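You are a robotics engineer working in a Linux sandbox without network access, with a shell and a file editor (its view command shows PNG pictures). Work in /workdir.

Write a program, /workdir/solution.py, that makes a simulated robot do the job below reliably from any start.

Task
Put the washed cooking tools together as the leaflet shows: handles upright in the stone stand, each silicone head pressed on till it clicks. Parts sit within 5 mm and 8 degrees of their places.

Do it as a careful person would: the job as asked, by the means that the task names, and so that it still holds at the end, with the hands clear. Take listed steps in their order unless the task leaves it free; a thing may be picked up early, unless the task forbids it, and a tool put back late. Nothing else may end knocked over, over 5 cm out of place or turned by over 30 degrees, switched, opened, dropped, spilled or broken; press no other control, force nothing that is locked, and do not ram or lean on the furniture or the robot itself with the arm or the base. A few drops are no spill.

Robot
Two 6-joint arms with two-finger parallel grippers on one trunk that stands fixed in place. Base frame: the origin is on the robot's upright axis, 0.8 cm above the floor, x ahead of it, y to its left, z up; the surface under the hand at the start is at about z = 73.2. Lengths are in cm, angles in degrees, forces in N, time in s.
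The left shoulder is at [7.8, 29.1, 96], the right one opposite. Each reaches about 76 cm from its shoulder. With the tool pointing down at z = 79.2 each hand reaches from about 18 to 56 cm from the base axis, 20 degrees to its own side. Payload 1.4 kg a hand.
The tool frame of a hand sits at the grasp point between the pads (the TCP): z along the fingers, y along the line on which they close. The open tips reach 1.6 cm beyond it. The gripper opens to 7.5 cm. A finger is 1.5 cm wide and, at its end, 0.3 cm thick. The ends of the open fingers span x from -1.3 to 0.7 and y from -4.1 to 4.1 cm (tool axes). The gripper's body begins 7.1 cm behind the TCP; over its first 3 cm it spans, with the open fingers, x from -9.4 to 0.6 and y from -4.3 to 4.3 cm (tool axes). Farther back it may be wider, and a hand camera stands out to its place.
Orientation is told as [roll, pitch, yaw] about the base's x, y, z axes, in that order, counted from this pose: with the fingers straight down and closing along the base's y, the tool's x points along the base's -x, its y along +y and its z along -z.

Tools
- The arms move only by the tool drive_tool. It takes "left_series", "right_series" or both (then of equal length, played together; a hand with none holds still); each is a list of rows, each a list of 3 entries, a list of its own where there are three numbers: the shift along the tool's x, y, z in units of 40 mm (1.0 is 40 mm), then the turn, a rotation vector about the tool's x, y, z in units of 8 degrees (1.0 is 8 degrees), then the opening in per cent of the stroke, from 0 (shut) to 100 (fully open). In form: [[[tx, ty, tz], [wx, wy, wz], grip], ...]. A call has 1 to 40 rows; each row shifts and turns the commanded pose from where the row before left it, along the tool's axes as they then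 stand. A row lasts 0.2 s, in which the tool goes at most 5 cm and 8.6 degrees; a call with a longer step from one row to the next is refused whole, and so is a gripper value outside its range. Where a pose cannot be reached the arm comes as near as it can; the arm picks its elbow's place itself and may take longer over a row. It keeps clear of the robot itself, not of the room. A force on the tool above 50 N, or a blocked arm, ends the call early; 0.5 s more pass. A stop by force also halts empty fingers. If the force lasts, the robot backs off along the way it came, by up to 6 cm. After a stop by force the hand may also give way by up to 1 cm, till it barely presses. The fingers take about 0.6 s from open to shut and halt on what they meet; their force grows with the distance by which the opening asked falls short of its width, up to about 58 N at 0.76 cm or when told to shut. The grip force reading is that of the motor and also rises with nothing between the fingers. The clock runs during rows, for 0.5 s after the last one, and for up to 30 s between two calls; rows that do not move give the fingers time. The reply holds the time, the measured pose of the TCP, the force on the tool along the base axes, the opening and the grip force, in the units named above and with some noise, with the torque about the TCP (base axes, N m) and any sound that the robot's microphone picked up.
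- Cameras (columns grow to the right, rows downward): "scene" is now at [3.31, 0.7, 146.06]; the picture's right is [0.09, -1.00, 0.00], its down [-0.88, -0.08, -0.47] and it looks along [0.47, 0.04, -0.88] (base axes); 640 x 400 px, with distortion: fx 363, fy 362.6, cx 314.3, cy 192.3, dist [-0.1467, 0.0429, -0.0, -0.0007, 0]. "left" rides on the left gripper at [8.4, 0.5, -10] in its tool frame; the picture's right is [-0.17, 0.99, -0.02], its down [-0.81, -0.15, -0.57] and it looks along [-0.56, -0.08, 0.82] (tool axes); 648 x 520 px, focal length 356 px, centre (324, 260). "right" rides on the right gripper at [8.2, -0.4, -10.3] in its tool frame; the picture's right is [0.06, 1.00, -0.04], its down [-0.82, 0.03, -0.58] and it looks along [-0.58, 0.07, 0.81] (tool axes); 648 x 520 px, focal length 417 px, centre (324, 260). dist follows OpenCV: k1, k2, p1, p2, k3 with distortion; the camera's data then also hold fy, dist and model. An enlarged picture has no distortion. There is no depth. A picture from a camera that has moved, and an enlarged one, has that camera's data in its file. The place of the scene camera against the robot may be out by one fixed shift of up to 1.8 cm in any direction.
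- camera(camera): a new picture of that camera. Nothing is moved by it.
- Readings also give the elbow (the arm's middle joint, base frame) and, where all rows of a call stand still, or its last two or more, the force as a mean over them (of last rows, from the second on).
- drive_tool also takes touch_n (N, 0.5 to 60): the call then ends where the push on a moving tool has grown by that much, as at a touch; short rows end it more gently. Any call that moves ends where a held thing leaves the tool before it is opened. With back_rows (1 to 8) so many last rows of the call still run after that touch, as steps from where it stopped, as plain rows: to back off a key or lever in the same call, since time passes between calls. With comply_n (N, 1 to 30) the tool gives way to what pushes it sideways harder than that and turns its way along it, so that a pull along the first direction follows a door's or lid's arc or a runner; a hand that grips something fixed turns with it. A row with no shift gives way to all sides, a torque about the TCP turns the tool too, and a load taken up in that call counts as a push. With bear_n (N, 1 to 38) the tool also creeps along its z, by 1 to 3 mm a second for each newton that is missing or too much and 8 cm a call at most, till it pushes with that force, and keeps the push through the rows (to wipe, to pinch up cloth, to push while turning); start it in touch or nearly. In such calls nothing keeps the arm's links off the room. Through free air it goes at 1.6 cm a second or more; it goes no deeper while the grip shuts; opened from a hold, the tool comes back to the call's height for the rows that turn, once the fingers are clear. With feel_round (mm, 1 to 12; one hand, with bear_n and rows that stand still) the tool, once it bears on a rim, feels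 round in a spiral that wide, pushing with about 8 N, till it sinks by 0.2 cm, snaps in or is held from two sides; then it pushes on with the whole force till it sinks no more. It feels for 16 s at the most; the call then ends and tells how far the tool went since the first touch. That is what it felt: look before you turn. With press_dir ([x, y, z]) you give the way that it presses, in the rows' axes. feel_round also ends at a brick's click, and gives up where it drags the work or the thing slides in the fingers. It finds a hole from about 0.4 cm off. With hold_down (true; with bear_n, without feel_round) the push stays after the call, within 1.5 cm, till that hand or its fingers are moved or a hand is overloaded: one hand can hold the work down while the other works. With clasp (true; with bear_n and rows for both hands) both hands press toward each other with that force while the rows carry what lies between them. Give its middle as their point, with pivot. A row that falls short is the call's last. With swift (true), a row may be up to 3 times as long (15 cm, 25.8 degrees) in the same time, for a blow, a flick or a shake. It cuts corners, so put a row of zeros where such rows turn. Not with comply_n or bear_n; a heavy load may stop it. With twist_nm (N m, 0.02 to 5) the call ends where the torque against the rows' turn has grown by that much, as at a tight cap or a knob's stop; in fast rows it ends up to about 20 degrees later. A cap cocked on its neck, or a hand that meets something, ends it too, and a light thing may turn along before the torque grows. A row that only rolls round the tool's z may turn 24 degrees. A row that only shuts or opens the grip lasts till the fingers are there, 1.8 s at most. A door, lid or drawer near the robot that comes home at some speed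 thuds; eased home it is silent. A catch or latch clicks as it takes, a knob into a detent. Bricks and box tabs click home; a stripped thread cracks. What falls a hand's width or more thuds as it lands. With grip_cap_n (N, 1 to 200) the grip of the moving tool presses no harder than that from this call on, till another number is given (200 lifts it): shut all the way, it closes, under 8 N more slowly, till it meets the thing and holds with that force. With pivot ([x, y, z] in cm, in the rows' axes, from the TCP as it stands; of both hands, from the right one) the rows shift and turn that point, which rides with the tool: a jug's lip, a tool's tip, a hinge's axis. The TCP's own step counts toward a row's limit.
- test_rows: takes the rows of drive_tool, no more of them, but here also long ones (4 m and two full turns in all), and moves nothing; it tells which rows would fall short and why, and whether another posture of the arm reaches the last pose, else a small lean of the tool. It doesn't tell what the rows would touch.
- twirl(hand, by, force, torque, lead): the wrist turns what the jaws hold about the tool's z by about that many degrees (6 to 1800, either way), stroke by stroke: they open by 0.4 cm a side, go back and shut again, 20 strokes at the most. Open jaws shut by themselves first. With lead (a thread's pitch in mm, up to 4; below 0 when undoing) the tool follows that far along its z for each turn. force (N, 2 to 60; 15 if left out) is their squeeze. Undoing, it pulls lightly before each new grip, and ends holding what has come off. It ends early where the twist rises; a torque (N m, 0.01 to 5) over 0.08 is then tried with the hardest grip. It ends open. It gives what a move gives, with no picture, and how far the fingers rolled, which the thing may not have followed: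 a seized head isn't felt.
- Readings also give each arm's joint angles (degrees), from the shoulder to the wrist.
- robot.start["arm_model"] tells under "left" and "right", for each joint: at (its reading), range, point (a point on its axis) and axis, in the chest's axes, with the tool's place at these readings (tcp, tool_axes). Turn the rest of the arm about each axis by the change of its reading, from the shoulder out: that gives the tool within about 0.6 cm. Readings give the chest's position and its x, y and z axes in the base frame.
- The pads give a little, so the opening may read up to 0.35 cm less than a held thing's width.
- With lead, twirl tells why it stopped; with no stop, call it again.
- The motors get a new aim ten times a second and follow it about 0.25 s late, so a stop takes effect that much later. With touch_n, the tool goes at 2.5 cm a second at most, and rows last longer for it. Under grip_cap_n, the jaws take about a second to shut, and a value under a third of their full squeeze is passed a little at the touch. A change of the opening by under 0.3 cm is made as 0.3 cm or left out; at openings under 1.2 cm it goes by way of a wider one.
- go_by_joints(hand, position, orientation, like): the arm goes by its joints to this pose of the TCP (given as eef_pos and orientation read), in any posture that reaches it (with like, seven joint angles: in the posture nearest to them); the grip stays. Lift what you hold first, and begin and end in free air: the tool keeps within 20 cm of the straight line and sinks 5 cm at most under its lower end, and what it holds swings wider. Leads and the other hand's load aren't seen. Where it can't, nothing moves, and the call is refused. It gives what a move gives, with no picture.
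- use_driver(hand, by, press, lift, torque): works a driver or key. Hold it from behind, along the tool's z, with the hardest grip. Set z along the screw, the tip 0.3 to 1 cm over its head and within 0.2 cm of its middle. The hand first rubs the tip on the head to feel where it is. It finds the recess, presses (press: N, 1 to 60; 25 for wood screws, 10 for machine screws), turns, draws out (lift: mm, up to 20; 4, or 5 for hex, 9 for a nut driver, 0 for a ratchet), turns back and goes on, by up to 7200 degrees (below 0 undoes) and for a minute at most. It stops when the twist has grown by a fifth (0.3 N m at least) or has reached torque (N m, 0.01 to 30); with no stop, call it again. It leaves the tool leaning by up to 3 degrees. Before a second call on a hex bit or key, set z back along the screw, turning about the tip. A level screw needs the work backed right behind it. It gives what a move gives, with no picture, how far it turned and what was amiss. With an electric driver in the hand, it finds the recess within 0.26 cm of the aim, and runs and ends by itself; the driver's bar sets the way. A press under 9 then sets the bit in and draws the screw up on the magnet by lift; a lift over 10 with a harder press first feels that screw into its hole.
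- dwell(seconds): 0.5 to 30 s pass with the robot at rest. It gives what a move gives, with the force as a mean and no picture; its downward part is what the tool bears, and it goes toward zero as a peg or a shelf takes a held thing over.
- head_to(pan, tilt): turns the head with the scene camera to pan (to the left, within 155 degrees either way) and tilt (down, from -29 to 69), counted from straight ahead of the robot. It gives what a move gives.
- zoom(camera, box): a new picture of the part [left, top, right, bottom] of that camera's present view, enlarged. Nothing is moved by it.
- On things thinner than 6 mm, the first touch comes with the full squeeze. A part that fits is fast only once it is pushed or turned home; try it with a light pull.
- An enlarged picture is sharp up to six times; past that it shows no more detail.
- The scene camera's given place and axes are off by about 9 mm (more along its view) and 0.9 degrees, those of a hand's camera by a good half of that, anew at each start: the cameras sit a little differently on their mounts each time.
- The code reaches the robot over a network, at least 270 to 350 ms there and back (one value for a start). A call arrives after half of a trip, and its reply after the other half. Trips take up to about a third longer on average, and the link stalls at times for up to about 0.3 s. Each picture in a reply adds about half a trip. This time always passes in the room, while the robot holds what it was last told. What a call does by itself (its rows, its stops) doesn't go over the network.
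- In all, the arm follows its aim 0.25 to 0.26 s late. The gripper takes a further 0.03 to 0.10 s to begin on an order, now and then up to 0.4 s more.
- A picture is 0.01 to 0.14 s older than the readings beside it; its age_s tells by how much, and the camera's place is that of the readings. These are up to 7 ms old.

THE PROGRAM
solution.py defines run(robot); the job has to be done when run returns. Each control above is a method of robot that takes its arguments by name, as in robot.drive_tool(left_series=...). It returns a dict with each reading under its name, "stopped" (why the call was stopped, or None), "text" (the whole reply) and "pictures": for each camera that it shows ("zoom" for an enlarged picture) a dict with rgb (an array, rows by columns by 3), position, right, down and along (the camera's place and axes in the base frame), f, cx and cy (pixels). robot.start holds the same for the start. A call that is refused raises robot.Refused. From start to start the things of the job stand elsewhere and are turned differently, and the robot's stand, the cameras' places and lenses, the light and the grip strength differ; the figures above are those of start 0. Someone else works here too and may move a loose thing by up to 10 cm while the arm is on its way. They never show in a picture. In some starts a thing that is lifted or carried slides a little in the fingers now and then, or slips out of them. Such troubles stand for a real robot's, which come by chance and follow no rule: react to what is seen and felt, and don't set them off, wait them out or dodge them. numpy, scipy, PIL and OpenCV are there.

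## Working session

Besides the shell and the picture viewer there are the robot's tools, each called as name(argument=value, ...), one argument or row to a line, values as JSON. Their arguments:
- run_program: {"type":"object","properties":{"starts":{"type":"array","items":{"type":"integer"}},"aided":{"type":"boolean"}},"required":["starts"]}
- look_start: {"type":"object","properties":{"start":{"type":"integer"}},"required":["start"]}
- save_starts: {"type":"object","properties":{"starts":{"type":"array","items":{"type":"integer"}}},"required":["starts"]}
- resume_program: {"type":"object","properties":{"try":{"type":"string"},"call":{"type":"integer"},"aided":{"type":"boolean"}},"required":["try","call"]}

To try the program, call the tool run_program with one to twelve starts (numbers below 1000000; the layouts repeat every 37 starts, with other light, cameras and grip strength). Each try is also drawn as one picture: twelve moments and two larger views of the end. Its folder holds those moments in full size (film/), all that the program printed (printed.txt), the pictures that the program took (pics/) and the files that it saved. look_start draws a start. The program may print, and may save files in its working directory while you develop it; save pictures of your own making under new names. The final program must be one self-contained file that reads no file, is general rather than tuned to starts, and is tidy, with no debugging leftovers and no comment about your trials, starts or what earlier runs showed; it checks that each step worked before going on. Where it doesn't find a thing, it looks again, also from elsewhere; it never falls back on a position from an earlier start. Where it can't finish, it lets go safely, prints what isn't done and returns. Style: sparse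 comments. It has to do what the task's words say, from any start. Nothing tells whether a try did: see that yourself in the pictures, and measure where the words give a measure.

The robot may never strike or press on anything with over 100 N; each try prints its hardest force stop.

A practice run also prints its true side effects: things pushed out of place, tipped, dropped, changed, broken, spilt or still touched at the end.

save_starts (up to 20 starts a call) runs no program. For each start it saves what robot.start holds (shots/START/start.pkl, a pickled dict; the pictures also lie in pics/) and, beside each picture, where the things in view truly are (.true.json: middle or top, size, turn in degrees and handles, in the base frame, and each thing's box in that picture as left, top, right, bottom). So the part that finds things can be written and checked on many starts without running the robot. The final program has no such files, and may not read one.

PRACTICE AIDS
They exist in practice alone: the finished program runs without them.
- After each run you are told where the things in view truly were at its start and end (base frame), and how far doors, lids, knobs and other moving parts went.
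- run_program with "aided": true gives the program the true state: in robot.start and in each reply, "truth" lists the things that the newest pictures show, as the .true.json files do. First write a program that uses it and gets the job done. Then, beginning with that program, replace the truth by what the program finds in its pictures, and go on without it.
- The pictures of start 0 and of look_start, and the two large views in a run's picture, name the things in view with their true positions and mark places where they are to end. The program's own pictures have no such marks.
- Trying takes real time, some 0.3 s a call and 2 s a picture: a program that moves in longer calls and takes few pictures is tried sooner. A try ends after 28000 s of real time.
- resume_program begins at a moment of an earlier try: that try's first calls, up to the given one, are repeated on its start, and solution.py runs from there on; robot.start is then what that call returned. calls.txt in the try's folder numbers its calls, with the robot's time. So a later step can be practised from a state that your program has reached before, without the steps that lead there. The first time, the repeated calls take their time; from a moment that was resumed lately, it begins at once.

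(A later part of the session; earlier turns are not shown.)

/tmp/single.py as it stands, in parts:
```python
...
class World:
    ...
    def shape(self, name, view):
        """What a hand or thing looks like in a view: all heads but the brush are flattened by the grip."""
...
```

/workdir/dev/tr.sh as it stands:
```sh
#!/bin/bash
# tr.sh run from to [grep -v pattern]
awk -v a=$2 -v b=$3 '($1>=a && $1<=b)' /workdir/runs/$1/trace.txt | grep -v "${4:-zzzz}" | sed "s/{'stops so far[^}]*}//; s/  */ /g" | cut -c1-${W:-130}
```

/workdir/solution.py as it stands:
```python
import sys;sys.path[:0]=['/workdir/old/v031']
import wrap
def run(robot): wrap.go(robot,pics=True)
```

run_program(
  starts=[131,132,133,134,135,136,137,148,149,150,151,152],
)

```text
start 131: the program ran to its end; ended at 1084 s after 739 calls; force stops 0; side effects: none; picture: runs/031_start131/film.png
truly, at the start (base frame, cm): stone utensil stand middle [53.9, 8.8, 76.3], turned -151.0 degrees; beech handle middle [46.4, 48.5, 76.9], turned -47.0 degrees; beech handle middle [49.2, 43.9, 76.9], turned -42.0 degrees; beech handle middle [51.8, 40.3, 76.9], turned -50.0 degrees; beech handle middle [55.6, 36.8, 76.9], turned -49.0 degrees; pink spatula head middle [54.2, -26.4, 80.3], turned 106.0 degrees; green turner head middle [45.2, -20.0, 80.4], turned -90.0 degrees; yellow scraper head middle [54.4, -16.3, 76.0], turned -134.0 degrees; blue brush head middle [40.5, -34.0, 75.7], turned -157.0 degrees; pegged drying board middle [49.6, -24.5, 75.6], turned -90.0 degrees; ribbed drying board middle [51.7, 41.9, 75.3], turned -49.0 degrees
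truly, at the end (base frame, cm): stone utensil stand middle [53.9, 8.8, 76.3], turned -151.0 degrees; beech handle middle [57.1, 10.6, 84.4], turned -151.0 degrees; beech handle middle [50.8, 7.0, 84.4], turned -151.0 degrees; beech handle middle [63.3, 14.1, 84.4], turned -151.0 degrees; beech handle middle [44.6, 3.6, 84.4], turned -151.0 degrees; pink spatula head middle [44.6, 3.6, 95.8], turned -152.0 degrees; green turner head middle [50.8, 7.1, 95.8], turned -151.0 degrees; yellow scraper head middle [57.1, 10.6, 95.7], turned -152.0 degrees; blue brush head middle [63.3, 14.1, 95.2], turned -151.0 degrees; ribbed drying board middle [51.7, 41.9, 75.3], turned -49.0 degrees; pegged drying board middle [49.6, -24.5, 75.6], turned -90.0 degrees
All four tools are put together.
calls 739 pics 258 robot 1082.1 real 1651 cpu 101

start 132: the program ran to its end; ended at 1216 s after 784 calls; force stops 0; side effects: none; picture: runs/031_start132/film.png
truly, at the start (base frame, cm): stone utensil stand middle [54.9, 10.0, 76.3], turned 106.0 degrees; beech handle middle [49.0, 54.3, 77.0], turned -91.0 degrees; beech handle middle [48.4, 50.2, 77.0], turned -87.0 degrees; beech handle middle [46.8, 44.2, 77.0], turned -97.0 degrees; beech handle middle [48.9, 38.8, 77.0], turned -86.0 degrees; pink spatula head middle [56.1, -20.0, 80.1], turned 89.0 degrees; green turner head middle [47.6, -11.3, 80.2], turned -91.0 degrees; yellow scraper head middle [43.2, -12.9, 76.0], turned -176.0 degrees; blue brush head middle [61.2, -24.0, 76.0], turned 27.0 degrees; ribbed drying board middle [48.2, 47.5, 75.4], turned -93.0 degrees; pegged drying board middle [51.8, -15.7, 75.6], turned -91.0 degrees
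truly, at the end (base frame, cm): stone utensil stand middle [54.9, 10.0, 76.3], turned 106.0 degrees; beech handle middle [55.8, 6.7, 84.1], turned -75.0 degrees; beech handle middle [57.7, 0.1, 84.1], turned 106.0 degrees; beech handle middle [52.1, 20.0, 84.1], turned 106.0 degrees; beech handle middle [53.9, 13.4, 84.1], turned 106.0 degrees; pink spatula head middle [52.1, 20.0, 95.1], turned 108.0 degrees; green turner head middle [53.9, 13.5, 95.2], turned -74.0 degrees; yellow scraper head middle [55.8, 6.7, 95.1], turned 105.0 degrees; blue brush head middle [57.7, 0.1, 94.6], turned -74.0 degrees; ribbed drying board middle [48.2, 47.5, 75.4], turned -93.0 degrees; pegged drying board middle [51.8, -15.7, 75.6], turned -91.0 degrees
Setback: stopped in row 7 (left hand): the held thing left the tool
Setback: handle 1 has slid in the fingers
All four tools are put together.
calls 784 pics 283 robot 1214.3 real 1863 cpu 125

start 133: the program ran to its end; ended at 1230 s after 773 calls; force stops 0; side effects: none; picture: runs/031_start133/film.png
truly, at the start (base frame, cm): stone utensil stand middle [43.9, 13.5, 76.6], turned -105.0 degrees; beech handle middle [43.4, 54.4, 77.3], turned -89.0 degrees; beech handle middle [43.3, 48.6, 77.3], turned -74.0 degrees; beech handle middle [46.2, 45.1, 77.3], turned -71.0 degrees; beech handle middle [48.3, 38.8, 77.3], turned -68.0 degrees; pink spatula head middle [51.7, -19.4, 80.7], turned 112.0 degrees; green turner head middle [43.2, -12.6, 80.8], turned -83.0 degrees; yellow scraper head middle [46.7, -6.5, 75.8], turned 76.0 degrees; blue brush head middle [40.5, -26.3, 76.3], turned -13.0 degrees; ribbed drying board middle [45.4, 46.6, 75.6], turned -73.0 degrees; pegged drying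 board middle [48.3, -16.6, 75.9], turned -83.0 degrees
truly, at the end (base frame, cm): stone utensil stand middle [43.9, 13.5, 76.6], turned -105.0 degrees; beech handle middle [40.9, 2.8, 85.0], turned -107.0 degrees; beech handle middle [44.8, 17.1, 85.0], turned -107.0 degrees; beech handle middle [46.8, 24.3, 85.0], turned -107.0 degrees; beech handle middle [42.9, 10.0, 85.0], turned -104.0 degrees; pink spatula head middle [40.9, 2.8, 96.9], turned -108.0 degrees; green turner head middle [42.9, 10.0, 96.9], turned -104.0 degrees; yellow scraper head middle [44.8, 17.1, 96.8], turned -108.0 degrees; blue brush head middle [46.8, 24.3, 96.3], turned -108.0 degrees; ribbed drying board middle [45.3, 46.8, 75.6], turned -73.0 degrees; pegged drying board middle [48.3, -18.0, 75.9], turned -83.0 degrees
Setback: the grip on yellow did not take
Setback: not where it was: yellow
All four tools are put together.
calls 773 pics 276 robot 1228.0 real 1790 cpu 188

start 134: the program ran to its end; ended at 1075 s after 718 calls; force stops 0; side effects: none; picture: runs/031_start134/film.png
truly, at the start (base frame, cm): stone utensil stand middle [49.9, 3.5, 76.0], turned 139.0 degrees; beech handle middle [58.1, 52.4, 76.8], turned -93.0 degrees; beech handle middle [57.2, 48.8, 76.8], turned -90.0 degrees; beech handle middle [56.7, 43.3, 76.8], turned -99.0 degrees; beech handle middle [56.9, 36.8, 76.8], turned -93.0 degrees; pink spatula head middle [50.7, -21.4, 79.7], turned 99.0 degrees; green turner head middle [41.5, -16.4, 79.7], turned -71.0 degrees; yellow scraper head middle [46.5, -29.7, 74.5], turned 108.0 degrees; blue brush head middle [45.1, -17.2, 75.8], turned -14.0 degrees; pegged drying board middle [46.8, -19.0, 75.3], turned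 -71.0 degrees; ribbed drying board middle [57.4, 45.6, 75.1], turned -99.0 degrees
truly, at the end (base frame, cm): stone utensil stand middle [49.9, 3.5, 76.0], turned 139.0 degrees; beech handle middle [42.2, 10.1, 83.5], turned -41.0 degrees; beech handle middle [52.4, 1.2, 83.5], turned -39.0 degrees; beech handle middle [47.3, 5.6, 83.5], turned -41.0 degrees; beech handle middle [57.4, -3.1, 83.5], turned -41.0 degrees; pink spatula head middle [42.2, 10.1, 94.2], turned 139.0 degrees; green turner head middle [47.3, 5.7, 94.2], turned -41.0 degrees; yellow scraper head middle [52.4, 1.2, 94.2], turned 142.0 degrees; blue brush head middle [57.4, -3.1, 93.7], turned 139.0 degrees; ribbed drying board middle [57.4, 45.6, 75.1], turned -99.0 degrees; pegged drying board middle [46.9, -18.7, 75.3], turned -72.0 degrees
Setback: handle 2 has slid in the fingers
All four tools are put together.
calls 718 pics 262 robot 1073.2 real 1585 cpu 107

start 135: the program ran to its end; ended at 881 s after 545 calls; force stops 0; side effects: none; picture: runs/031_start135/film.png
truly, at the start (base frame, cm): stone utensil stand middle [42.8, -10.9, 75.7], turned 39.0 degrees; beech handle middle [44.7, 35.4, 76.4], turned -96.0 degrees; beech handle middle [45.3, 31.6, 76.4], turned -93.0 degrees; beech handle middle [43.9, 27.5, 76.4], turned -90.0 degrees; beech handle middle [44.4, 23.2, 76.4], turned -81.0 degrees; pink spatula head middle [49.3, -43.8, 79.9], turned 107.0 degrees; green turner head middle [40.3, -33.7, 80.0], turned -85.0 degrees; yellow scraper head middle [42.3, -48.8, 75.0], turned -129.0 degrees; blue brush head middle [37.2, -29.8, 75.4], turned -88.0 degrees; pegged drying board middle [45.5, -38.1, 75.0], turned -85.0 degrees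; ribbed drying board middle [44.3, 29.7, 74.6], turned -90.0 degrees
truly, at the end (base frame, cm): stone utensil stand middle [42.9, -11.0, 75.7], turned 39.0 degrees; beech handle middle [51.8, -3.8, 84.3], turned -141.0 degrees; beech handle middle [45.8, -8.6, 84.3], turned -140.0 degrees; beech handle middle [39.9, -13.2, 84.3], turned -142.0 degrees; beech handle middle [34.0, -18.0, 84.3], turned -141.0 degrees; pink spatula head middle [51.8, -3.8, 96.4], turned -142.0 degrees; green turner head middle [45.8, -8.6, 96.5], turned 39.0 degrees; yellow scraper head middle [39.9, -13.2, 96.4], turned 37.0 degrees; blue brush head middle [34.0, -18.0, 95.8], turned 39.0 degrees; pegged drying board middle [45.5, -38.1, 75.0], turned -85.0 degrees; ribbed drying board middle [44.3, 29.7, 74.6], turned -90.0 degrees
All four tools are put together.
calls 545 pics 201 robot 878.4 real 1191 cpu 96

start 136: the program ran to its end; ended at 1154 s after 750 calls; force stops 0; side effects: none; picture: runs/031_start136/film.png
truly, at the start (base frame, cm): stone utensil stand middle [48.9, 10.0, 75.7], turned 83.0 degrees; beech handle middle [41.8, 51.1, 76.3], turned 133.0 degrees; beech handle middle [44.7, 46.7, 76.3], turned 118.0 degrees; beech handle middle [49.3, 43.3, 76.3], turned -57.0 degrees; beech handle middle [50.4, 39.4, 76.3], turned -51.0 degrees; pink spatula head middle [54.3, -22.9, 79.4], turned 89.0 degrees; green turner head middle [46.1, -14.4, 79.4], turned -91.0 degrees; yellow scraper head middle [42.7, -15.3, 75.4], turned 176.0 degrees; blue brush head middle [52.7, -15.8, 75.5], turned 32.0 degrees; ribbed drying board middle [47.2, 46.5, 74.8], turned -61.0 degrees; pegged drying board middle [50.2, -18.7, 75.0],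 turned -91.0 degrees
truly, at the end (base frame, cm): stone utensil stand middle [48.9, 10.0, 75.7], turned 83.0 degrees; beech handle middle [48.6, 6.6, 83.1], turned -97.0 degrees; beech handle middle [47.8, 0.1, 83.1], turned -96.0 degrees; beech handle middle [50.1, 19.9, 83.1], turned -97.0 degrees; beech handle middle [49.4, 13.3, 83.1], turned -97.0 degrees; pink spatula head middle [47.8, 0.1, 93.8], turned 84.0 degrees; green turner head middle [48.6, 6.7, 93.8], turned -98.0 degrees; yellow scraper head middle [49.4, 13.3, 93.7], turned 83.0 degrees; blue brush head middle [50.1, 19.9, 93.3], turned 85.0 degrees; ribbed drying board middle [47.2, 46.5, 74.8], turned -61.0 degrees; pegged drying board middle [50.2, -18.7, 75.0], turned -91.0 degrees
Setback: stopped in row 6 (left hand): the held thing left the tool
All four tools are put together.
calls 750 pics 259 robot 1151.7 real 1685 cpu 123

start 137: the program ran to its end; ended at 1051 s after 710 calls; force stops 0; side effects: none; picture: runs/031_start137/film.png
truly, at the start (base frame, cm): stone utensil stand middle [43.5, 7.3, 76.4], turned -37.0 degrees; beech handle middle [47.7, 43.5, 77.2], turned 91.0 degrees; beech handle middle [48.9, 37.6, 77.2], turned 100.0 degrees; beech handle middle [47.9, 31.6, 77.0], turned -80.0 degrees; beech handle middle [52.3, 27.6, 77.1], turned 91.0 degrees; pink spatula head middle [45.0, -29.7, 80.2], turned -93.0 degrees; green turner head middle [36.9, -19.6, 80.3], turned -99.0 degrees; yellow scraper head middle [43.4, -14.8, 75.8], turned 155.0 degrees; blue brush head middle [40.0, -34.4, 76.1], turned -23.0 degrees; pegged drying board middle [40.5, -24.5, 75.8], turned -99.0 degrees; ribbed drying board middle [49.8, 35.4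, 75.5], turned -80.0 degrees
truly, at the end (base frame, cm): stone utensil stand middle [43.6, 7.3, 76.4], turned -37.0 degrees; beech handle middle [35.4, 13.5, 84.1], turned 143.0 degrees; beech handle middle [40.8, 9.4, 84.1], turned 143.0 degrees; beech handle middle [51.8, 1.2, 84.1], turned -37.0 degrees; beech handle middle [46.2, 5.3, 84.1], turned 143.0 degrees; pink spatula head middle [51.8, 1.2, 95.0], turned -37.0 degrees; green turner head middle [46.2, 5.3, 95.1], turned -37.0 degrees; yellow scraper head middle [40.8, 9.4, 95.0], turned 142.0 degrees; blue brush head middle [35.5, 13.5, 94.5], turned 141.0 degrees; pegged drying board middle [40.6, -24.5, 75.8], turned -99.0 degrees; ribbed drying board middle [49.8, 35.4, 75.5], turned -80.0 degrees
All four tools are put together.
calls 710 pics 249 robot 1048.4 real 1528 cpu 103

start 148: the program ran to its end; ended at 1011 s after 647 calls; force stops 0; side effects: none; picture: runs/031_start148/film.png
truly, at the start (base frame, cm): stone utensil stand middle [50.0, -0.1, 75.3], turned -101.0 degrees; beech handle middle [39.6, 44.2, 76.1], turned -56.0 degrees; beech handle middle [44.0, 39.5, 76.1], turned -74.0 degrees; beech handle middle [45.6, 35.3, 76.1], turned -71.0 degrees; beech handle middle [45.8, 29.0, 76.1], turned -84.0 degrees; pink spatula head middle [40.9, -42.5, 79.4], turned 56.0 degrees; green turner head middle [38.4, -28.4, 79.5], turned -114.0 degrees; yellow scraper head middle [40.0, -38.7, 75.0], turned 124.0 degrees; blue brush head middle [35.5, -21.1, 74.5], turned -89.0 degrees; pegged drying board middle [40.7, -34.5, 74.6], turned -114.0 degrees; ribbed drying board middle [44.2, 37.6, 74.3], turned -67.0 degrees; leaflet middle [70.9, 0.9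, 86.4], turned -84.0 degrees
truly, at the end (base frame, cm): stone utensil stand middle [50.0, -0.1, 75.3], turned -101.0 degrees; beech handle middle [50.7, 3.5, 83.6], turned -101.0 degrees; beech handle middle [47.9, -11.0, 83.6], turned -100.0 degrees; beech handle middle [52.1, 10.8, 83.6], turned -100.0 degrees; beech handle middle [49.4, -3.7, 83.6], turned -101.0 degrees; pink spatula head middle [47.9, -11.0, 95.5], turned 79.0 degrees; green turner head middle [49.4, -3.6, 95.5], turned -101.0 degrees; yellow scraper head middle [50.7, 3.5, 95.4], turned 80.0 degrees; blue brush head middle [52.1, 10.9, 94.9], turned 80.0 degrees; pegged drying board middle [40.7, -34.5, 74.6], turned -114.0 degrees; ribbed drying board middle [44.2, 37.6, 74.3], turned -67.0 degrees
Setback: blue is not home yet
All four tools are put together.
calls 647 pics 225 robot 1009.1 real 1428 cpu 106

start 149: the program ran to its end; ended at 1283 s after 795 calls; force stops 0; side effects: none; picture: runs/031_start149/film.png
truly, at the start (base frame, cm): stone utensil stand middle [48.0, -1.0, 76.5], turned -52.0 degrees; beech handle middle [47.0, 45.6, 77.2], turned 78.0 degrees; beech handle middle [46.1, 41.3, 77.2], turned 78.0 degrees; beech handle middle [45.1, 37.0, 77.2], turned 78.0 degrees; beech handle middle [44.7, 31.3, 77.2], turned -88.0 degrees; pink spatula head middle [51.8, -29.9, 80.2], turned 95.0 degrees; green turner head middle [42.7, -22.3, 80.2], turned -85.0 degrees; yellow scraper head middle [57.7, -28.7, 75.7], turned -67.0 degrees; blue brush head middle [48.0, -34.1, 76.3], turned 164.0 degrees; pegged drying board middle [47.3, -26.1, 75.8], turned -85.0 degrees; ribbed drying board middle [46.2, 38.8, 75.6], turned -102.0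 degrees
truly, at the end (base frame, cm): stone utensil stand middle [48.0, -1.0, 76.5], turned -52.0 degrees; beech handle middle [41.8, 6.9, 84.0], turned -52.0 degrees; beech handle middle [45.9, 1.6, 84.0], turned 128.0 degrees; beech handle middle [50.0, -3.6, 84.0], turned 127.0 degrees; beech handle middle [54.1, -8.9, 84.0], turned -52.0 degrees; pink spatula head middle [54.1, -8.9, 94.7], turned 128.0 degrees; green turner head middle [50.0, -3.6, 94.7], turned -53.0 degrees; yellow scraper head middle [45.9, 1.6, 94.7], turned 128.0 degrees; blue brush head middle [41.8, 6.9, 94.2], turned 127.0 degrees; ribbed drying board middle [46.2, 38.8, 75.6], turned -102.0 degrees; pegged drying board middle [47.3, -26.1, 75.8], turned -85.0 degrees
Setback: stopped in row 6 (left hand): the held thing left the tool
All four tools are put together.
calls 795 pics 285 robot 1280.6 real 1782 cpu 146

start 150: the program ran to its end; ended at 964 s after 609 calls; force stops 0; side effects: none; picture: runs/031_start150/film.png
truly, at the start (base frame, cm): stone utensil stand middle [42.8, 6.5, 75.6], turned 171.0 degrees; beech handle middle [46.1, 42.5, 76.3], turned -93.0 degrees; beech handle middle [44.5, 37.2, 76.3], turned -96.0 degrees; beech handle middle [44.1, 32.0, 76.3], turned -92.0 degrees; beech handle middle [43.2, 27.0, 76.3], turned -98.0 degrees; pink spatula head middle [52.0, -27.2, 79.7], turned 118.0 degrees; green turner head middle [38.8, -24.0, 79.7], turned -65.0 degrees; yellow scraper head middle [45.9, -17.0, 75.3], turned 92.0 degrees; blue brush head middle [46.6, -30.2, 75.5], turned 177.0 degrees; pegged drying board middle [44.8, -26.2, 74.9], turned -65.0 degrees; ribbed drying board middle [44.6, 34.8, 74.6],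 turned -96.0 degrees
truly, at the end (base frame, cm): stone utensil stand middle [42.8, 6.5, 75.6], turned 171.0 degrees; beech handle middle [32.0, 8.2, 83.8], turned -8.0 degrees; beech handle middle [39.2, 7.0, 83.8], turned -10.0 degrees; beech handle middle [46.4, 5.9, 83.8], turned 171.0 degrees; beech handle middle [53.6, 4.8, 83.8], turned 171.0 degrees; pink spatula head middle [32.0, 8.2, 95.5], turned 173.0 degrees; green turner head middle [39.1, 7.0, 95.5], turned -10.0 degrees; yellow scraper head middle [46.4, 5.9, 95.4], turned 171.0 degrees; blue brush head middle [53.7, 4.7, 94.9], turned 171.0 degrees; ribbed drying board middle [44.6, 34.8, 74.6], turned -96.0 degrees; pegged drying board middle [44.8, -26.1, 74.9], turned -66.0 degrees
Setback: not where it was: stand
All four tools are put together.
calls 609 pics 230 robot 961.8 real 1334 cpu 104

start 151: the program ran to its end; ended at 1162 s after 750 calls; force stops 0; side effects: none; picture: runs/031_start151/film.png
truly, at the start (base frame, cm): stone utensil stand middle [44.3, 7.9, 76.3], turned 25.0 degrees; beech handle middle [45.5, 44.1, 77.0], turned -72.0 degrees; beech handle middle [48.0, 40.0, 77.0], turned -69.0 degrees; beech handle middle [50.6, 35.1, 77.0], turned -64.0 degrees; beech handle middle [51.5, 31.1, 77.0], turned -62.0 degrees; pink spatula head middle [52.4, -22.1, 80.3], turned 115.0 degrees; green turner head middle [38.8, -19.3, 80.4], turned -68.0 degrees; yellow scraper head middle [43.6, -11.9, 75.9], turned -104.0 degrees; blue brush head middle [57.5, -27.1, 75.5], turned -157.0 degrees; ribbed drying board middle [48.8, 37.0, 75.3], turned -62.0 degrees; pegged drying board middle [44.7, -21.8, 75.6], turned -68.0 degrees
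truly, at the end (base frame, cm): stone utensil stand middle [44.3, 7.9, 76.3], turned 25.0 degrees; beech handle middle [41.0, 6.3, 84.4], turned -155.0 degrees; beech handle middle [34.5, 3.2, 84.4], turned -155.0 degrees; beech handle middle [54.0, 12.5, 84.4], turned -155.0 degrees; beech handle middle [47.5, 9.4, 84.4], turned -156.0 degrees; pink spatula head middle [54.0, 12.5, 95.9], turned -155.0 degrees; green turner head middle [47.5, 9.4, 96.0], turned 24.0 degrees; yellow scraper head middle [41.0, 6.3, 95.9], turned -156.0 degrees; blue brush head middle [34.6, 3.2, 95.4], turned -157.0 degrees; ribbed drying board middle [48.8, 37.0, 75.3], turned -62.0 degrees; pegged drying board middle [44.8, -21.8, 75.6], turned -68.0 degrees
Setback: blue has slid in the fingers
Setback: blue is not home yet
All four tools are put together.
calls 750 pics 261 robot 1159.5 real 1743 cpu 123

start 152: the program ran to its end; ended at 1250 s after 799 calls; force stops 0; side effects: none; picture: runs/031_start152/film.png
truly, at the start (base frame, cm): stone utensil stand middle [48.3, 9.3, 76.5], turned -35.0 degrees; beech handle middle [51.5, 52.4, 77.1], turned -103.0 degrees; beech handle middle [49.7, 47.5, 77.1], turned -111.0 degrees; beech handle middle [48.4, 41.8, 77.1], turned -112.0 degrees; beech handle middle [44.3, 37.5, 77.1], turned -108.0 degrees; pink spatula head middle [46.6, -28.1, 80.7], turned 55.0 degrees; green turner head middle [44.8, -15.0, 80.7], turned -127.0 degrees; yellow scraper head middle [44.1, -24.8, 76.2], turned -43.0 degrees; blue brush head middle [39.3, -16.8, 76.2], turned -127.0 degrees; pegged drying board middle [45.7, -21.6, 75.8], turned -127.0 degrees; ribbed drying board middle [48.1, 45.8, 75.4],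 turned -110.0 degrees
truly, at the end (base frame, cm): stone utensil stand middle [48.3, 9.3, 76.5], turned -35.0 degrees; beech handle middle [39.1, 15.7, 84.9], turned 146.0 degrees; beech handle middle [45.2, 11.4, 84.9], turned 146.0 degrees; beech handle middle [57.4, 2.9, 84.9], turned 147.0 degrees; beech handle middle [51.3, 7.1, 84.9], turned 145.0 degrees; pink spatula head middle [39.1, 15.7, 96.9], turned 146.0 degrees; green turner head middle [45.1, 11.4, 97.0], turned -32.0 degrees; yellow scraper head middle [51.3, 7.1, 96.9], turned 145.0 degrees; blue brush head middle [57.4, 2.9, 96.3], turned 147.0 degrees; ribbed drying board middle [48.1, 45.8, 75.4], turned -110.0 degrees; pegged drying board middle [45.8, -21.7, 75.8], turned -127.0 degrees
Setback: green is not home yet
All four tools are put together.
calls 799 pics 275 robot 1247.3 real 1875 cpu 132
```

```bash
cd /workdir && for d in runs/03[01]_*; do echo -n "${d##*start}:$(grep -c "snap" $d/trace.txt) "; done; echo; grep -h -o "'heard': [^}]*" runs/03[01]_*/trace.txt | sed 's/[0-9.]\+//g' | sort | uniq -c; grep -l "leant" runs/03[01]_*/trace.txt; for r in 133 150 148 151 152; do grep "TROUBLE" runs/031_start$r/trace.txt | sed "s/^/$r/"; done; cat dev/p4.py | head -30
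```

```text
116:4 118:4 121:4 122:4 123:4 124:4 125:4 126:4 127:4 128:4 129:4 130:4 131:4 132:4 133:4 134:4 135:4 136:4 137:4 148:4 149:4 150:4 151:4 152:4 
     96 'heard': 'snap'
133 515   844 TROUBLE the grip on yellow did not take
133 521   852 TROUBLE not where it was: yellow
150 489   792 TROUBLE not where it was: stand
148 588   924 TROUBLE blue is not home yet
151 649  1012 TROUBLE blue has slid in the fingers
151 710  1100 TROUBLE blue is not home yet
152 560   905 TROUBLE green is not home yet
import glob,re,sys,collections
import numpy as np
rows=[]
for f in sorted(sum([glob.glob('runs/%s*/trace.txt'%a) for a in sys.argv[1:]],[])):
    g=None;cur=None;st=None;done=set();pend=None
    for l in open(f):
        m=re.search(r'TAKE (\w+) (pink|green|yellow|blue) (\S+)',l)
        if m: g=m.groups()
        m=re.search(r'AT stand \[(.*?)\]',l)
        if m:
            p=np.array(m.group(1).split(),float)
            if pend: pend['moved']=np.linalg.norm(p-st);pend=None
            st=p
        m=re.search(r'PRESS (pink|green|yellow|blue)',l)
        if m and m.group(1) not in done: cur=dict(run=f[5:-10],call=l.split()[0],name=m.group(1),g=g[2],F=[],lag=[],snap=None,moved=0)
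        if cur and ' . ' in l:
            cur['F'].append(float(re.search(r'F \[.*?, .*?, (.*?)\]',l).group(1)));cur['lag'].append(np.array(re.search(r'lag \[(.*?)\]',l).group(1).split(),float))
            if "'snap'" in l: cur['snap']=cur['F'][-1];done.add(cur['name'])
        if cur and 'LET_GO' in l: rows.append(cur);pend=cur;cur=None
T=collections.defaultdict(list)
for r in rows:
    if not r['F']: continue
    T[r['name'],r['g'].split('/')[0]].append(r)
for k in sorted(T):
    ok=sorted(round(max(r['F'])) for r in T[k] if r['snap'] is not None)
    print(k,'ok',len(ok),'hard',[x for x in ok if x>16],'FAIL',['%s@%s %s F%.0f L%.0f'%(r['run'].replace('_start','_'),r['call'],r['g'].split('/')[1],max(r['F']),abs(np.array(r['lag']))[:,3:].max()) for r in T[k] if r['snap'] is None],'MOVED',[(r['run'],round(r['moved'],1)) for r in T[k] if r['moved']>.25])
```

```bash
cd /workdir && python dev/p4.py 026 027 028 029 030 031; W=150 sh dev/tr.sh 031_start150 482 492; W=150 sh dev/tr.sh 031_start133 492 524;  python - <<'EOF'
import cv2,numpy as np,os
fs=['runs/031_start150/fits/0489_stand.jpg']+['runs/031_start133/fits/'+f for f in sorted(os.listdir('runs/031_start133/fits')) if 'yellow' in f and 498<int(f[:4])<522]
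print(fs)
ims=[cv2.imread(f) for f in fs[:4]]
W=max(i.shape[1] for i in ims)
cv2.imwrite('/workdir/view/a.png',cv2.resize(np.vstack([np.pad(i,((0,0),(0,W-i.shape[1]),(0,0))) for i in ims]),None,fx=.8,fy=.8,interpolation=cv2.INTER_AREA))
EOF
```

```text
('blue', 't1.2') ok 1 hard [] FAIL [] MOVED []
('blue', 't5.7') ok 10 hard [17, 19, 19, 20, 20, 22, 28] FAIL [] MOVED []
('blue', 't6.7') ok 2 hard [21] FAIL [] MOVED []
('blue', 'w0.7') ok 0 hard [] FAIL ['028_93@611 75u F24 L20'] MOVED []
('blue', 'w0.8') ok 1 hard [18] FAIL [] MOVED []
('blue', 'w0.9') ok 9 hard [21, 22, 22, 23, 23, 23, 23] FAIL ['026_77@672 60u F26 L20'] MOVED []
('blue', 'w1.1') ok 7 hard [21, 22, 22, 23, 24, 24] FAIL [] MOVED [('027_start83', np.float64(0.3)), ('029_start120', np.float64(0.3))]
('blue', 'w1.3') ok 0 hard [] FAIL ['029_119@669 90d F25 L20'] MOVED []
('blue', 'w1.4') ok 2 hard [21] FAIL [] MOVED []
('blue', 'w3.9') ok 5 hard [20, 20, 21, 22, 22] FAIL [] MOVED []
('blue', 'w4.1') ok 3 hard [22] FAIL [] MOVED []
('blue', 'w4.2') ok 1 hard [24] FAIL [] MOVED []
('blue', 'w4.3') ok 6 hard [19, 20, 22, 23, 23] FAIL [] MOVED []
('blue', 'w4.4') ok 1 hard [19] FAIL [] MOVED []
('blue', 'w6.4') ok 20 hard [19, 20, 20, 20, 20, 20, 21, 21, 21, 21, 22, 22, 22, 23, 23, 26] FAIL [] MOVED [('026_start58', np.float64(0.5))]
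('blue', 'w6.6') ok 1 hard [21] FAIL [] MOVED []
('blue', 'w7.4') ok 1 hard [23] FAIL [] MOVED []
('blue', 'w7.8') ok 0 hard [] FAIL ['031_148@565 90d F17 L20'] MOVED []
('green', 't5.7') ok 14 hard [17, 17, 18, 18, 20, 21, 21, 22, 22, 24] FAIL [] MOVED []
('green', 't6.7') ok 25 hard [19, 19, 20, 20, 20, 21, 22, 22, 22, 22, 23, 23, 24, 25, 25] FAIL [] MOVED []
('green', 't6.9') ok 1 hard [] FAIL [] MOVED []
('green', 't7.7') ok 23 hard [17, 17, 21, 21, 21, 21, 21, 22, 22, 22, 23, 24, 24, 24, 24] FAIL [] MOVED []
('green', 'to5.7') ok 1 hard [24] FAIL [] MOVED []
('green', 'to8.1') ok 0 hard [] FAIL ['026_62@501 45d F23 L11', '026_78@496 45d F21 L13', '026_80@465 45d F21 L18', '026_80@550 45d F16 L12', '026_80@607 45d F18 L15'] MOVED [('026_start80', np.float64(3.1)), ('026_start80', np.float64(2.4))]
('green', 'w0.8') ok 3 hard [22] FAIL ['027_78@518 90d F18 L20', '029_120@500 90d F19 L20', '030_121@524 75d F20 L19', '031_152@537 90d F19 L20'] MOVED []
('green', 'w0.9') ok 4 hard [20, 21, 22, 24] FAIL ['027_83@473 90d F19 L20'] MOVED []
('pink', 't1.2') ok 2 hard [17, 22] FAIL [] MOVED []
('pink', 't5.7') ok 25 hard [18, 18, 20, 20, 20, 20, 21, 21, 21, 22, 22, 22, 23, 23] FAIL [] MOVED []
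('pink', 't6.7') ok 13 hard [21, 21, 22, 22] FAIL [] MOVED []
('pink', 't7.7') ok 2 hard [17] FAIL [] MOVED []
('pink', 'w0.8') ok 4 hard [21, 21, 23] FAIL [] MOVED []
('pink', 'w0.9') ok 1 hard [] FAIL [] MOVED []
('pink', 'w6.0') ok 24 hard [19, 19, 19, 20, 20, 20, 20, 20, 20, 20, 20, 21, 23, 23] FAIL [] MOVED []
('yellow', 't5.7') ok 14 hard [19, 19, 20, 20, 20, 21, 22, 22] FAIL [] MOVED []
('yellow', 't6.7') ok 7 hard [19, 20, 20, 20, 22] FAIL [] MOVED []
('yellow', 't7.7') ok 7 hard [17, 18, 19, 20, 20, 22] FAIL [] MOVED []
('yellow', 'w0.8') ok 7 hard [19, 20, 21, 21] FAIL [] MOVED []
('yellow', 'w0.9') ok 1 hard [] FAIL [] MOVED []
('yellow', 'w1.0') ok 5 hard [20, 21, 21] FAIL [] MOVED []
('yellow', 'w1.1') ok 6 hard [19, 20, 20, 22, 22] FAIL [] MOVED []
('yellow', 'w4.7') ok 11 hard [17, 19, 19, 21, 21, 23, 23, 24] FAIL [] MOVED []
('yellow', 'w6.0') ok 12 hard [17, 20, 20, 20, 21, 21, 22, 22, 22, 22] FAIL [] MOVED []
('yellow', 'w7.3') ok 1 hard [20] FAIL [] MOVED []
 483 782 fit yellow r63:0.99 s121:0.99 l134:0.98 S4
 483 782 HOLD [-0.25 -0.02 0.34] [ 0.1 -0.4 -1.1]
 483 782 fit stand s23:1.00 l53:0.97 S2
 483 782 AT stand [42.84 6.4 76.8 ] -8.6
 483 782 fit handle 2 r113:0.79 s71:1.00 l120:0.98 S6
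 483 782 LEAN handle 2 [ 0.3 -0. ] z 0.04
 483 782 MISS yellow [-0.18 0.12 5.34] [-0. 0.5 -1.8] doubt 0.049
 484 786 . r 4 [47.7 5.8 92.8] lag [-0.21 0.45 -0.58 -0.27 -0.47 -0.24] F [-2.8, -1.4, 1.2] g 2.55 
 485 787 . r 1 [47.9 5.8 93. ] lag [-0.2 0.51 -0.39 -0.39 -0.27 0.14] F [-3.2, -1.6, 0.9] g 2.55 
 485 787 WATCH left
 486 792 . l 22 [44.6 14.4 96.7] lag [-0.2 -0.03 0.04 0.14 -0.53 -0.75] F [-1.5, -0.3, 1.9] g 7.49 GAP 3.3 3.2@1 5.9 
 489 792 fit yellow r39:0.99 s115:0.98 l97:1.00 S15
 489 792 HOLD [-0.26 -0.02 0.38] [ 0.1 -0.5 -1.1]
 489 792 fit stand s21:1.00 l23:0.09 S3
 489 792 fit stand l23:0.09 s21:1.00 S3
 489 792 fit stand s25:0.96 l23:0.09 S3
 489 792 fit stand l23:0.09 s25:0.96 S3
 489 792 fit stand s25:0.96 l23:0.09 S3
 489 792 fit stand l23:0.09 s25:0.96 S3
 489 792 TROUBLE not where it was: stand
 489 792 WITHDRAW
 490 796 . r 2 [47.9 5.8 93. ] lag [-0.2 0.51 -0.39 -0.38 -0.27 0.13] F [-3.3, -1.0, 1.1] g 2.55 
 491 798 . r 7 [47.7 5.9 98.9] lag [-0.16 0.1 -0.38 0.3 -0.16 -0.03] F [1.0, 0.4, -2.3] g 2.55 
 491 798 CATCH_UP
 494 798 fit stand r33:1.00 s67:1.00 l68:1.00 S3
 494 798 AT stand [43.75 13.68 78.09] -105.3
 494 798 fit handle 4 s39:0.87 l95:1.00 S8
 494 798 LEAN handle 4 [-0. 0.4] z 0.03
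 494 798 fit green r74:1.00 s146:1.00 l142:0.96 S6
 494 798 LEAN handle 4 [-0. 0.3] z 0.04
 494 798 MISS green [-0. 0. 0.01] [ 0.2 0.6 -0.9] doubt 0.035
 494 798 PICK yellow
 495 804 . l 20 [31.1 42. 99.9] lag [-0.1 -0.15 -0.03 0.15 0.24 0.66] F [-1.4, -0.1, -1.4] g 7.46 GAP 6.7 6.0@19 6.0 
 496 809 . r 17 [ 31.6 -41.9 100. ] lag [-0.74 -1.03 0.85 0.18 -0.02 -0.32] F [2.8, -1.0, 1.4] g 2.1 GAP 1.7 1.7@0 6.0 
 498 810 fit stand s39:1.00 S1
 498 810 AT stand [43.76 13.7 78.09] -105.2
 498 810 fit yellow s82:0.98 S0
 498 810 fit blue s99:0.98 S2
 498 810 fit board s131:0.96 S2
 498 810 AT board [ 48.41 -16.62 74.63] 6.9
 499 820 . r 2 [ 31.1 -42.1 100. ] lag [ 0.12 -0.21 0.13 0.07 0.04 -0.17] F [2.6, -1.3, 1.8] g 5.4 
 499 820 TAKE right yellow w7.8/90d
 500 824 . r 16 [48.7 -6.8 83.6] lag [ 0.05 2.04 -3.22 1.5 0.27 0.34] F [-3.7, -1.4, 0.2] g 5.4 GAP 6.0 1.3@15 1.3 
 502 824 fit yellow r169:0.99 s94:1.00 S4
 502 824 fit board r118:0.94 s85:0.97 S8
 502 824 AT board [ 48.4 -16.63 74.62] 7.0
 503 827 . r 3 [49. -6.8 83.9] lag [-0.01 0.64 -1.29 0.53 -0.06 0.09] F [2.6, 1.2, 0.1] g 5.4 
 504 829 . r 7 [49.1 -6.9 80.1] lag [-0.06 0.19 -0.06 -0.36 -0.11 -0.06] F [-5.9, -2.8, 0.7] g 5.4 
 506 829 fit yellow r169:0.99 s88:1.00 S1
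 506 829 fit board r100:0.90 s66:0.96 S4
 506 829 AT board [ 48.41 -16.64 74.62] 7.0
 507 832 . r 2 [49.1 -6.9 79.5] lag [ 0.02 0.26 -0.28 -0.07 0.01 -0.08] F [-7.2, -3.4, -0.2] g 5.4 
 508 833 . r 2 [49.2 -6.9 78.9] lag [-0.03 0.17 -0.04 -0.18 0. -0.14] F [4.8, 2.0, 0.7] g 5.4 
 509 834 . r 2 [49.2 -6.9 78.2] lag [-0.06 -0.08 0.35 -0.57 0.03 -0.18] F [2.6, 1.7, 1.3] g 5.4 
 510 835 . r 2 [49.2 -6.9 77.7] lag [-0.09 -0.02 0.63 -0.85 0.02 -0.21] F [-3.5, -1.7, 1.4] g 5.4 
 511 836 . r 1 [49.3 -7. 77.4] lag [-0.05 -0.17 0.56 -0.78 0.04 -0.27] F [-9.1, -3.9, -0.4] g 5.42 
 512 838 . r 2 [49.1 -7.2 77.4] lag [-0.01 0.29 -0.24 -0.82 -0.27 -0.14] F [4.0, 1.3, 1.8] g 3.91 
 513 840 . r 2 [49.4 -6.9 77.4] lag [ 0. 0.06 0.3 -0.31 0.13 -0.21] F [-4.7, -2.9, 1.0] g 0.44 
 514 842 . r 2 [49.4 -6.9 77.5] lag [-0.01 0.18 0.16 -0.21 0.19 -0.22] F [2.9, 2.1, 0.1] g 5.42 
 515 844 . r 5 [49.4 -6.9 80.7] lag [ 0.11 -0.29 0.25 0.04 0. 0.21] F [-1.4, -0.6, -1.5] g 5.42 
 515 844 TROUBLE the grip on yellow did not take
 515 844 WITHDRAW
 515 844 CATCH_UP
 519 844 fit stand s74:1.00 s47:1.00 s65:0.97 S1
 519 844 AT stand [43.71 13.67 78.14] -105.3
 519 844 fit handle 1 s82:0.68 s70:0.69 s69:0.68 S2
 519 844 fit handle 1 s69:0.68 s70:0.69 s82:0.68 S2
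 519 844 fit handle 1 s75:0.69 s72:0.75 s67:0.71 S6
 519 844 fit handle 1 s67:0.73 s71:0.73 s78:0.70 S6
 519 844 fit handle 1 s77:0.70 s71:0.75 s67:0.76 S6
 519 844 fit handle 1 s67:0.70 s69:0.72 s75:0.70 S5
 519 844 LEAN handle 1 [ 0.6 -0.5] z -0.11
 519 844 fit handle 2 s32:0.89 s29:0.86 S7
 519 844 fit handle 2 s29:0.86 s32:0.89 S7
 519 844 LEAN handle 2 [0.2 0.6] z -0.06
 519 844 fit handle 3 s78:0.72 s74:0.73 s69:0.79 S17
 519 844 fit handle 3 s69:0.79 s74:0.73 s78:0.72 S17
 519 844 fit handle 3 s79:0.70 s75:0.75 s69:0.80 S5
 519 844 fit handle 3 s70:0.81 s73:0.74 s77:0.74 S5
 519 844 LEAN handle 3 [ 0.8 -0.5] z -0.07
 519 844 fit handle 4 s34:0.83 s30:0.92 s30:0.83 S7
 519 844 fit handle 4 s30:0.83 s30:0.92 s34:0.83 S7
 519 844 LEAN handle 4 [0. 0.4] z 0.04
 519 844 fit pink s121:1.00 s108:0.98 S1
 519 844 LEAN handle 2 [0.1 0.6] z -0.06
 519 844 fit green s134:1.00 s108:0.98 s117:1.00 S0
 519 844 LEAN handle 4 [0. 0.3] z 0.03
 519 844 fit yellow s64:0.32 s60:0.38 s55:0.37 S11
 519 844 fit yellow s55:0.37 s60:0.38 s64:0.32 S11
 519 844 fit yellow s56:0.35 s56:0.39 S10
 519 844 fit yellow s63:0.39 s54:0.43 s53:0.41 S18
 519 844 fit yellow s57:0.45 s55:0.47 s63:0.40 S11
 519 844 fit yellow s56:0.41 s55:0.44 S9
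 519 844 fit yellow s53:0.75 s45:0.83 s47:0.83 S25
 519 844 fit yellow s40:0.84 s39:0.85 s48:0.77 S28
 519 844 fit blue s36:0.37 s34:0.37 S6
 519 844 fit blue s34:0.37 s36:0.37 S6
 519 844 fit blue s28:1.00 s29:1.00 S28
 519 844 PICK yellow
 520 852 . r 16 [ 31.1 -42. 100.1] lag [ 0.01 -0.46 0.63 -0.46 -0.06 -0.35] F [3.0, -0.7, 2.0] g 5.42 GAP 3.1 3.1@0 5.9 
 521 852 fit stand s47:0.94 S1
 521 852 AT stand [43.73 13.67 78.13] -105.3
 521 852 fit yellow s81:0.51 S1
 521 852 fit yellow s79:0.53 S0
 521 852 fit yellow s80:0.53 S4
 521 852 fit board s139:0.55 S55
 521 852 fit board s144:0.99 S20
 521 852 AT board [ 48.06 -17.88 74.62] 6.5
 521 852 TROUBLE not where it was: yellow
 521 852 WITHDRAW
 521 852 CATCH_UP
['runs/031_start150/fits/0489_stand.jpg', 'runs/031_start133/fits/0502_yellow.jpg', 'runs/031_start133/fits/0506_yellow.jpg', 'runs/031_start133/fits/0519_yellow.jpg', 'runs/031_start133/fits/0521_yellow.jpg']
```

View /workdir/view/a.png

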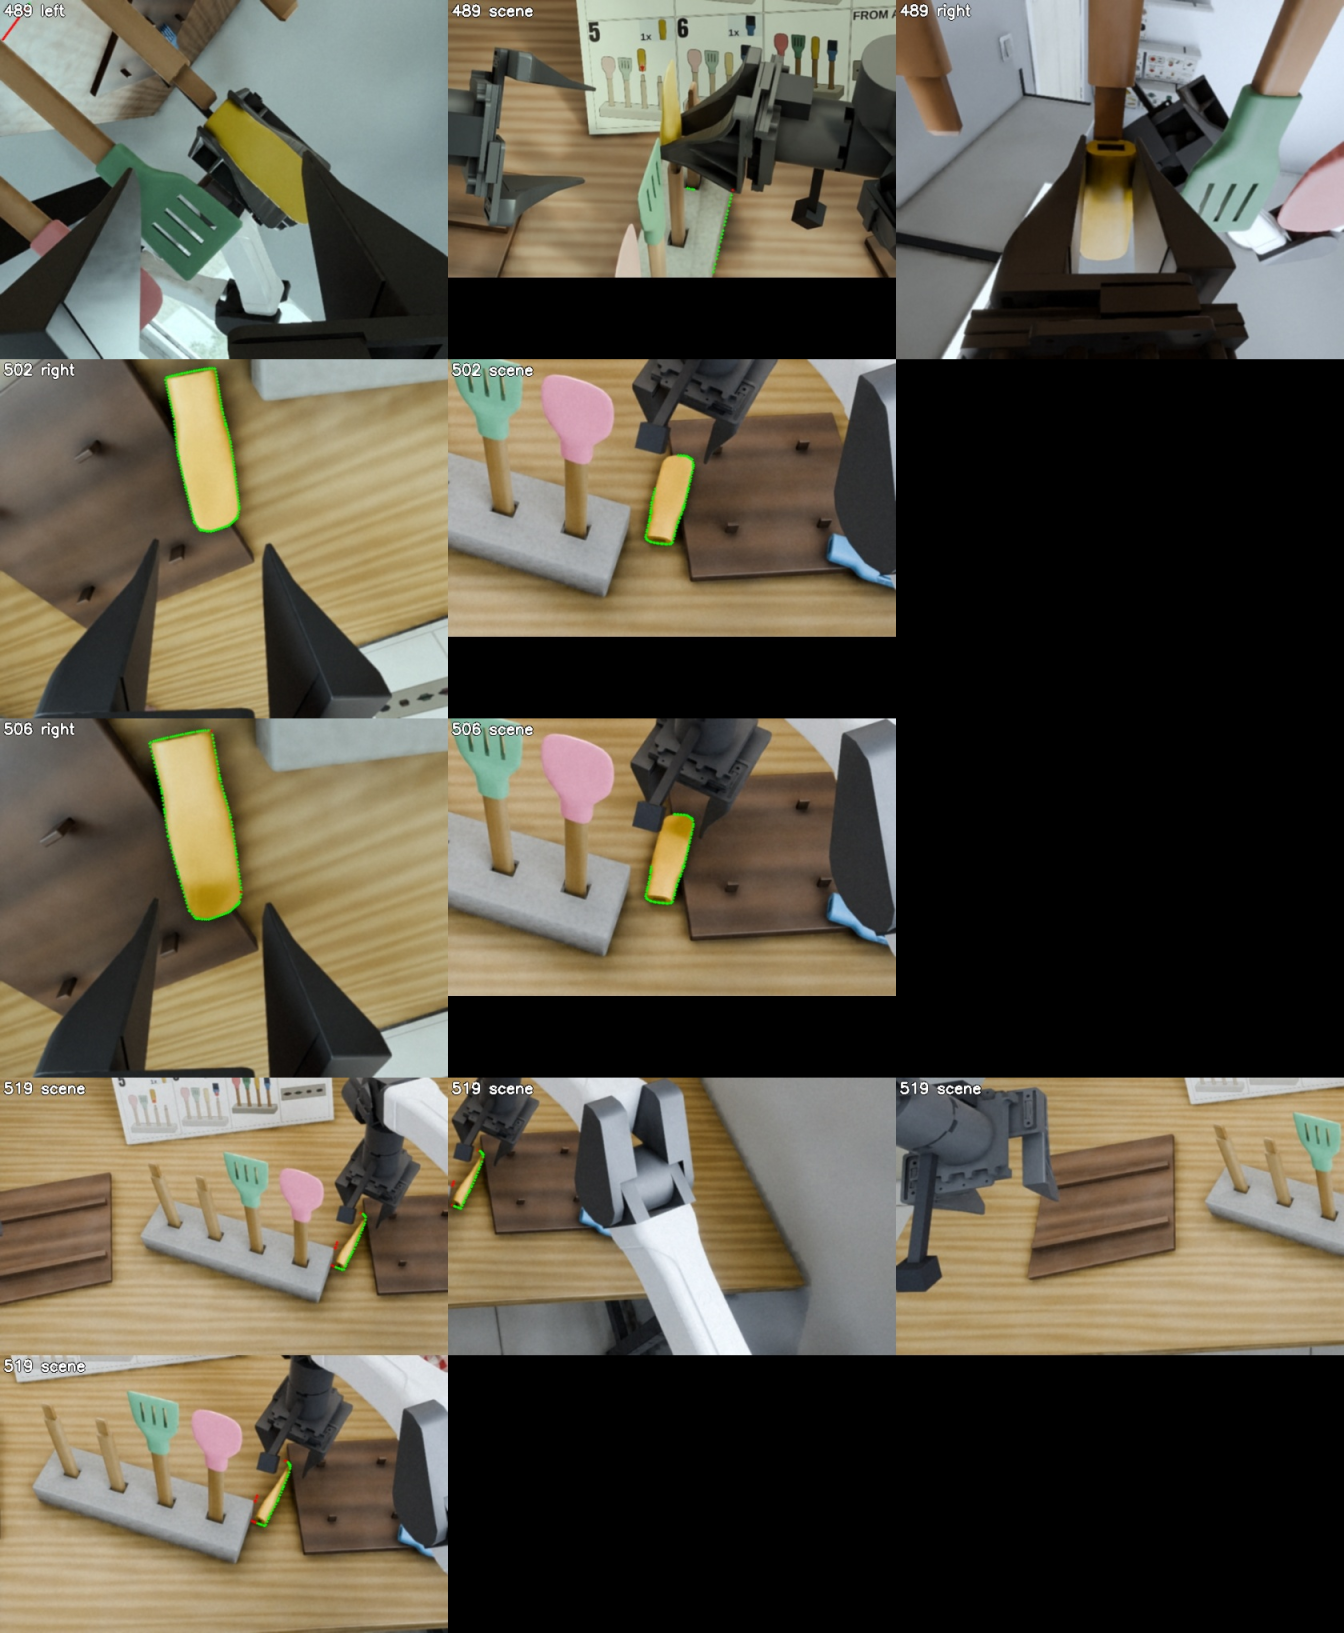

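View /workdir/runs/030_start123/film.png

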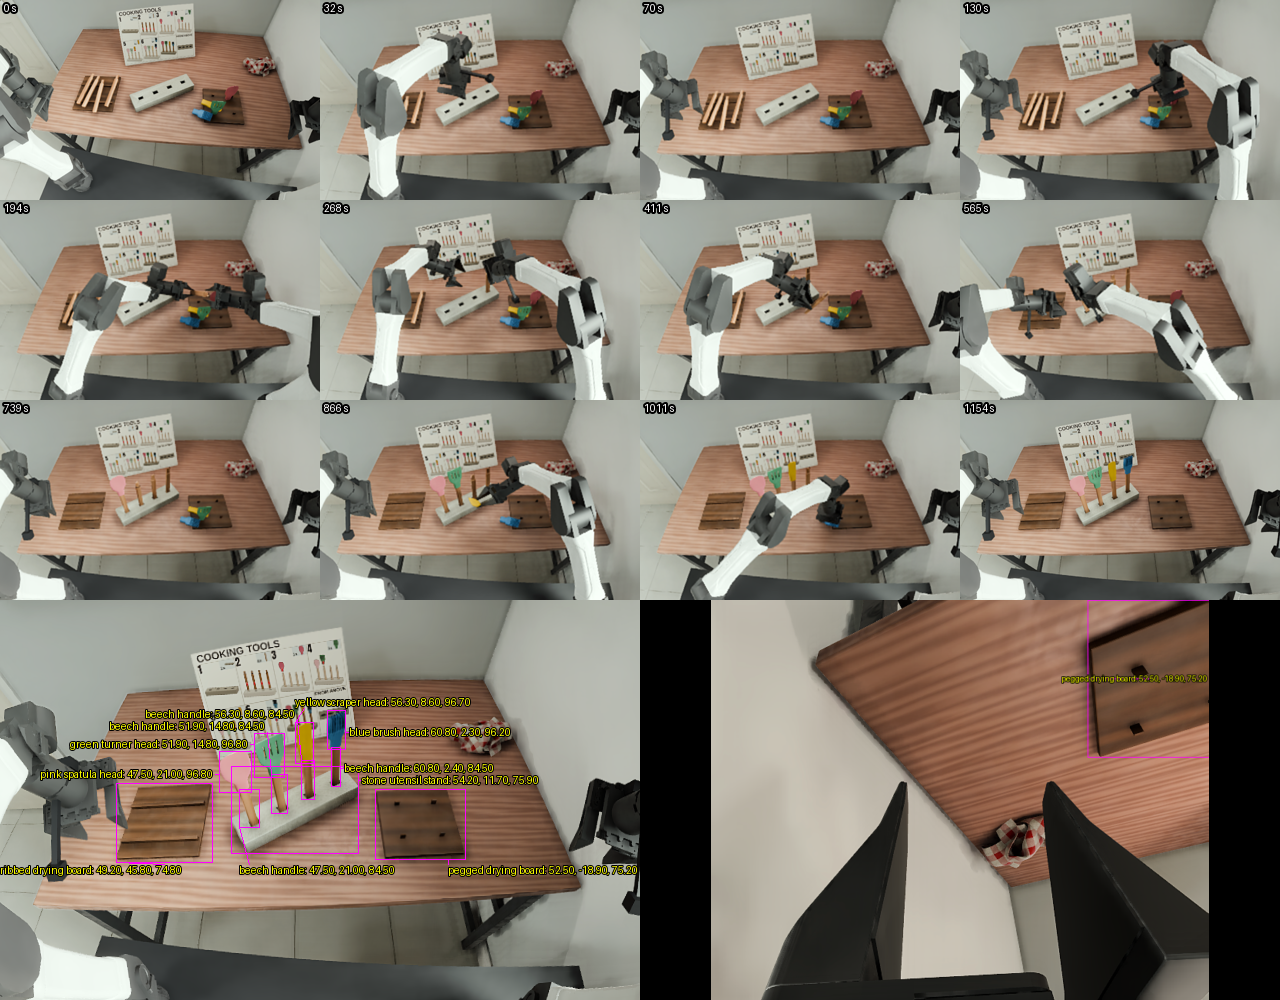

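```bash
cd /workdir && ls; ls runs/030_start123 runs/030_start123/film; cat dev/build.py; ls *.md notes* 2>/dev/null
```

```text
dev
old
pics
runs
shots
solution.py
src
start0
view
runs/030_start123:
calls.txt
film
film.png
fits
log.pkl
pics
printed.txt
solution.py
trace.txt

runs/030_start123/film:
00_0s.png
01_32s.png
02_70s.png
03_130s.png
04_194s.png
05_268s.png
06_411s.png
07_565s.png
08_739s.png
09_866s.png
10_1011s.png
11_1154s.png
"""Builds the single file: python dev/build.py [out]"""
import re,sys
parts=[]
for n in 'kin shapes view world space rig find route scout job'.split():
    s=open(f'/workdir/src/{n}.py').read()
    s=re.sub(r'^from \w+ import \*\n+','',s)
    s=s.replace('    def note(self, name):\n        pass\n\n','');s=re.sub(r' *self\.note\(name\)\n','',s)
    parts.append(s.strip('\n'))
open(sys.argv[1] if len(sys.argv)>1 else '/workdir/solution.py','w').write('\n\n\n'.join(parts)+'\n')
```

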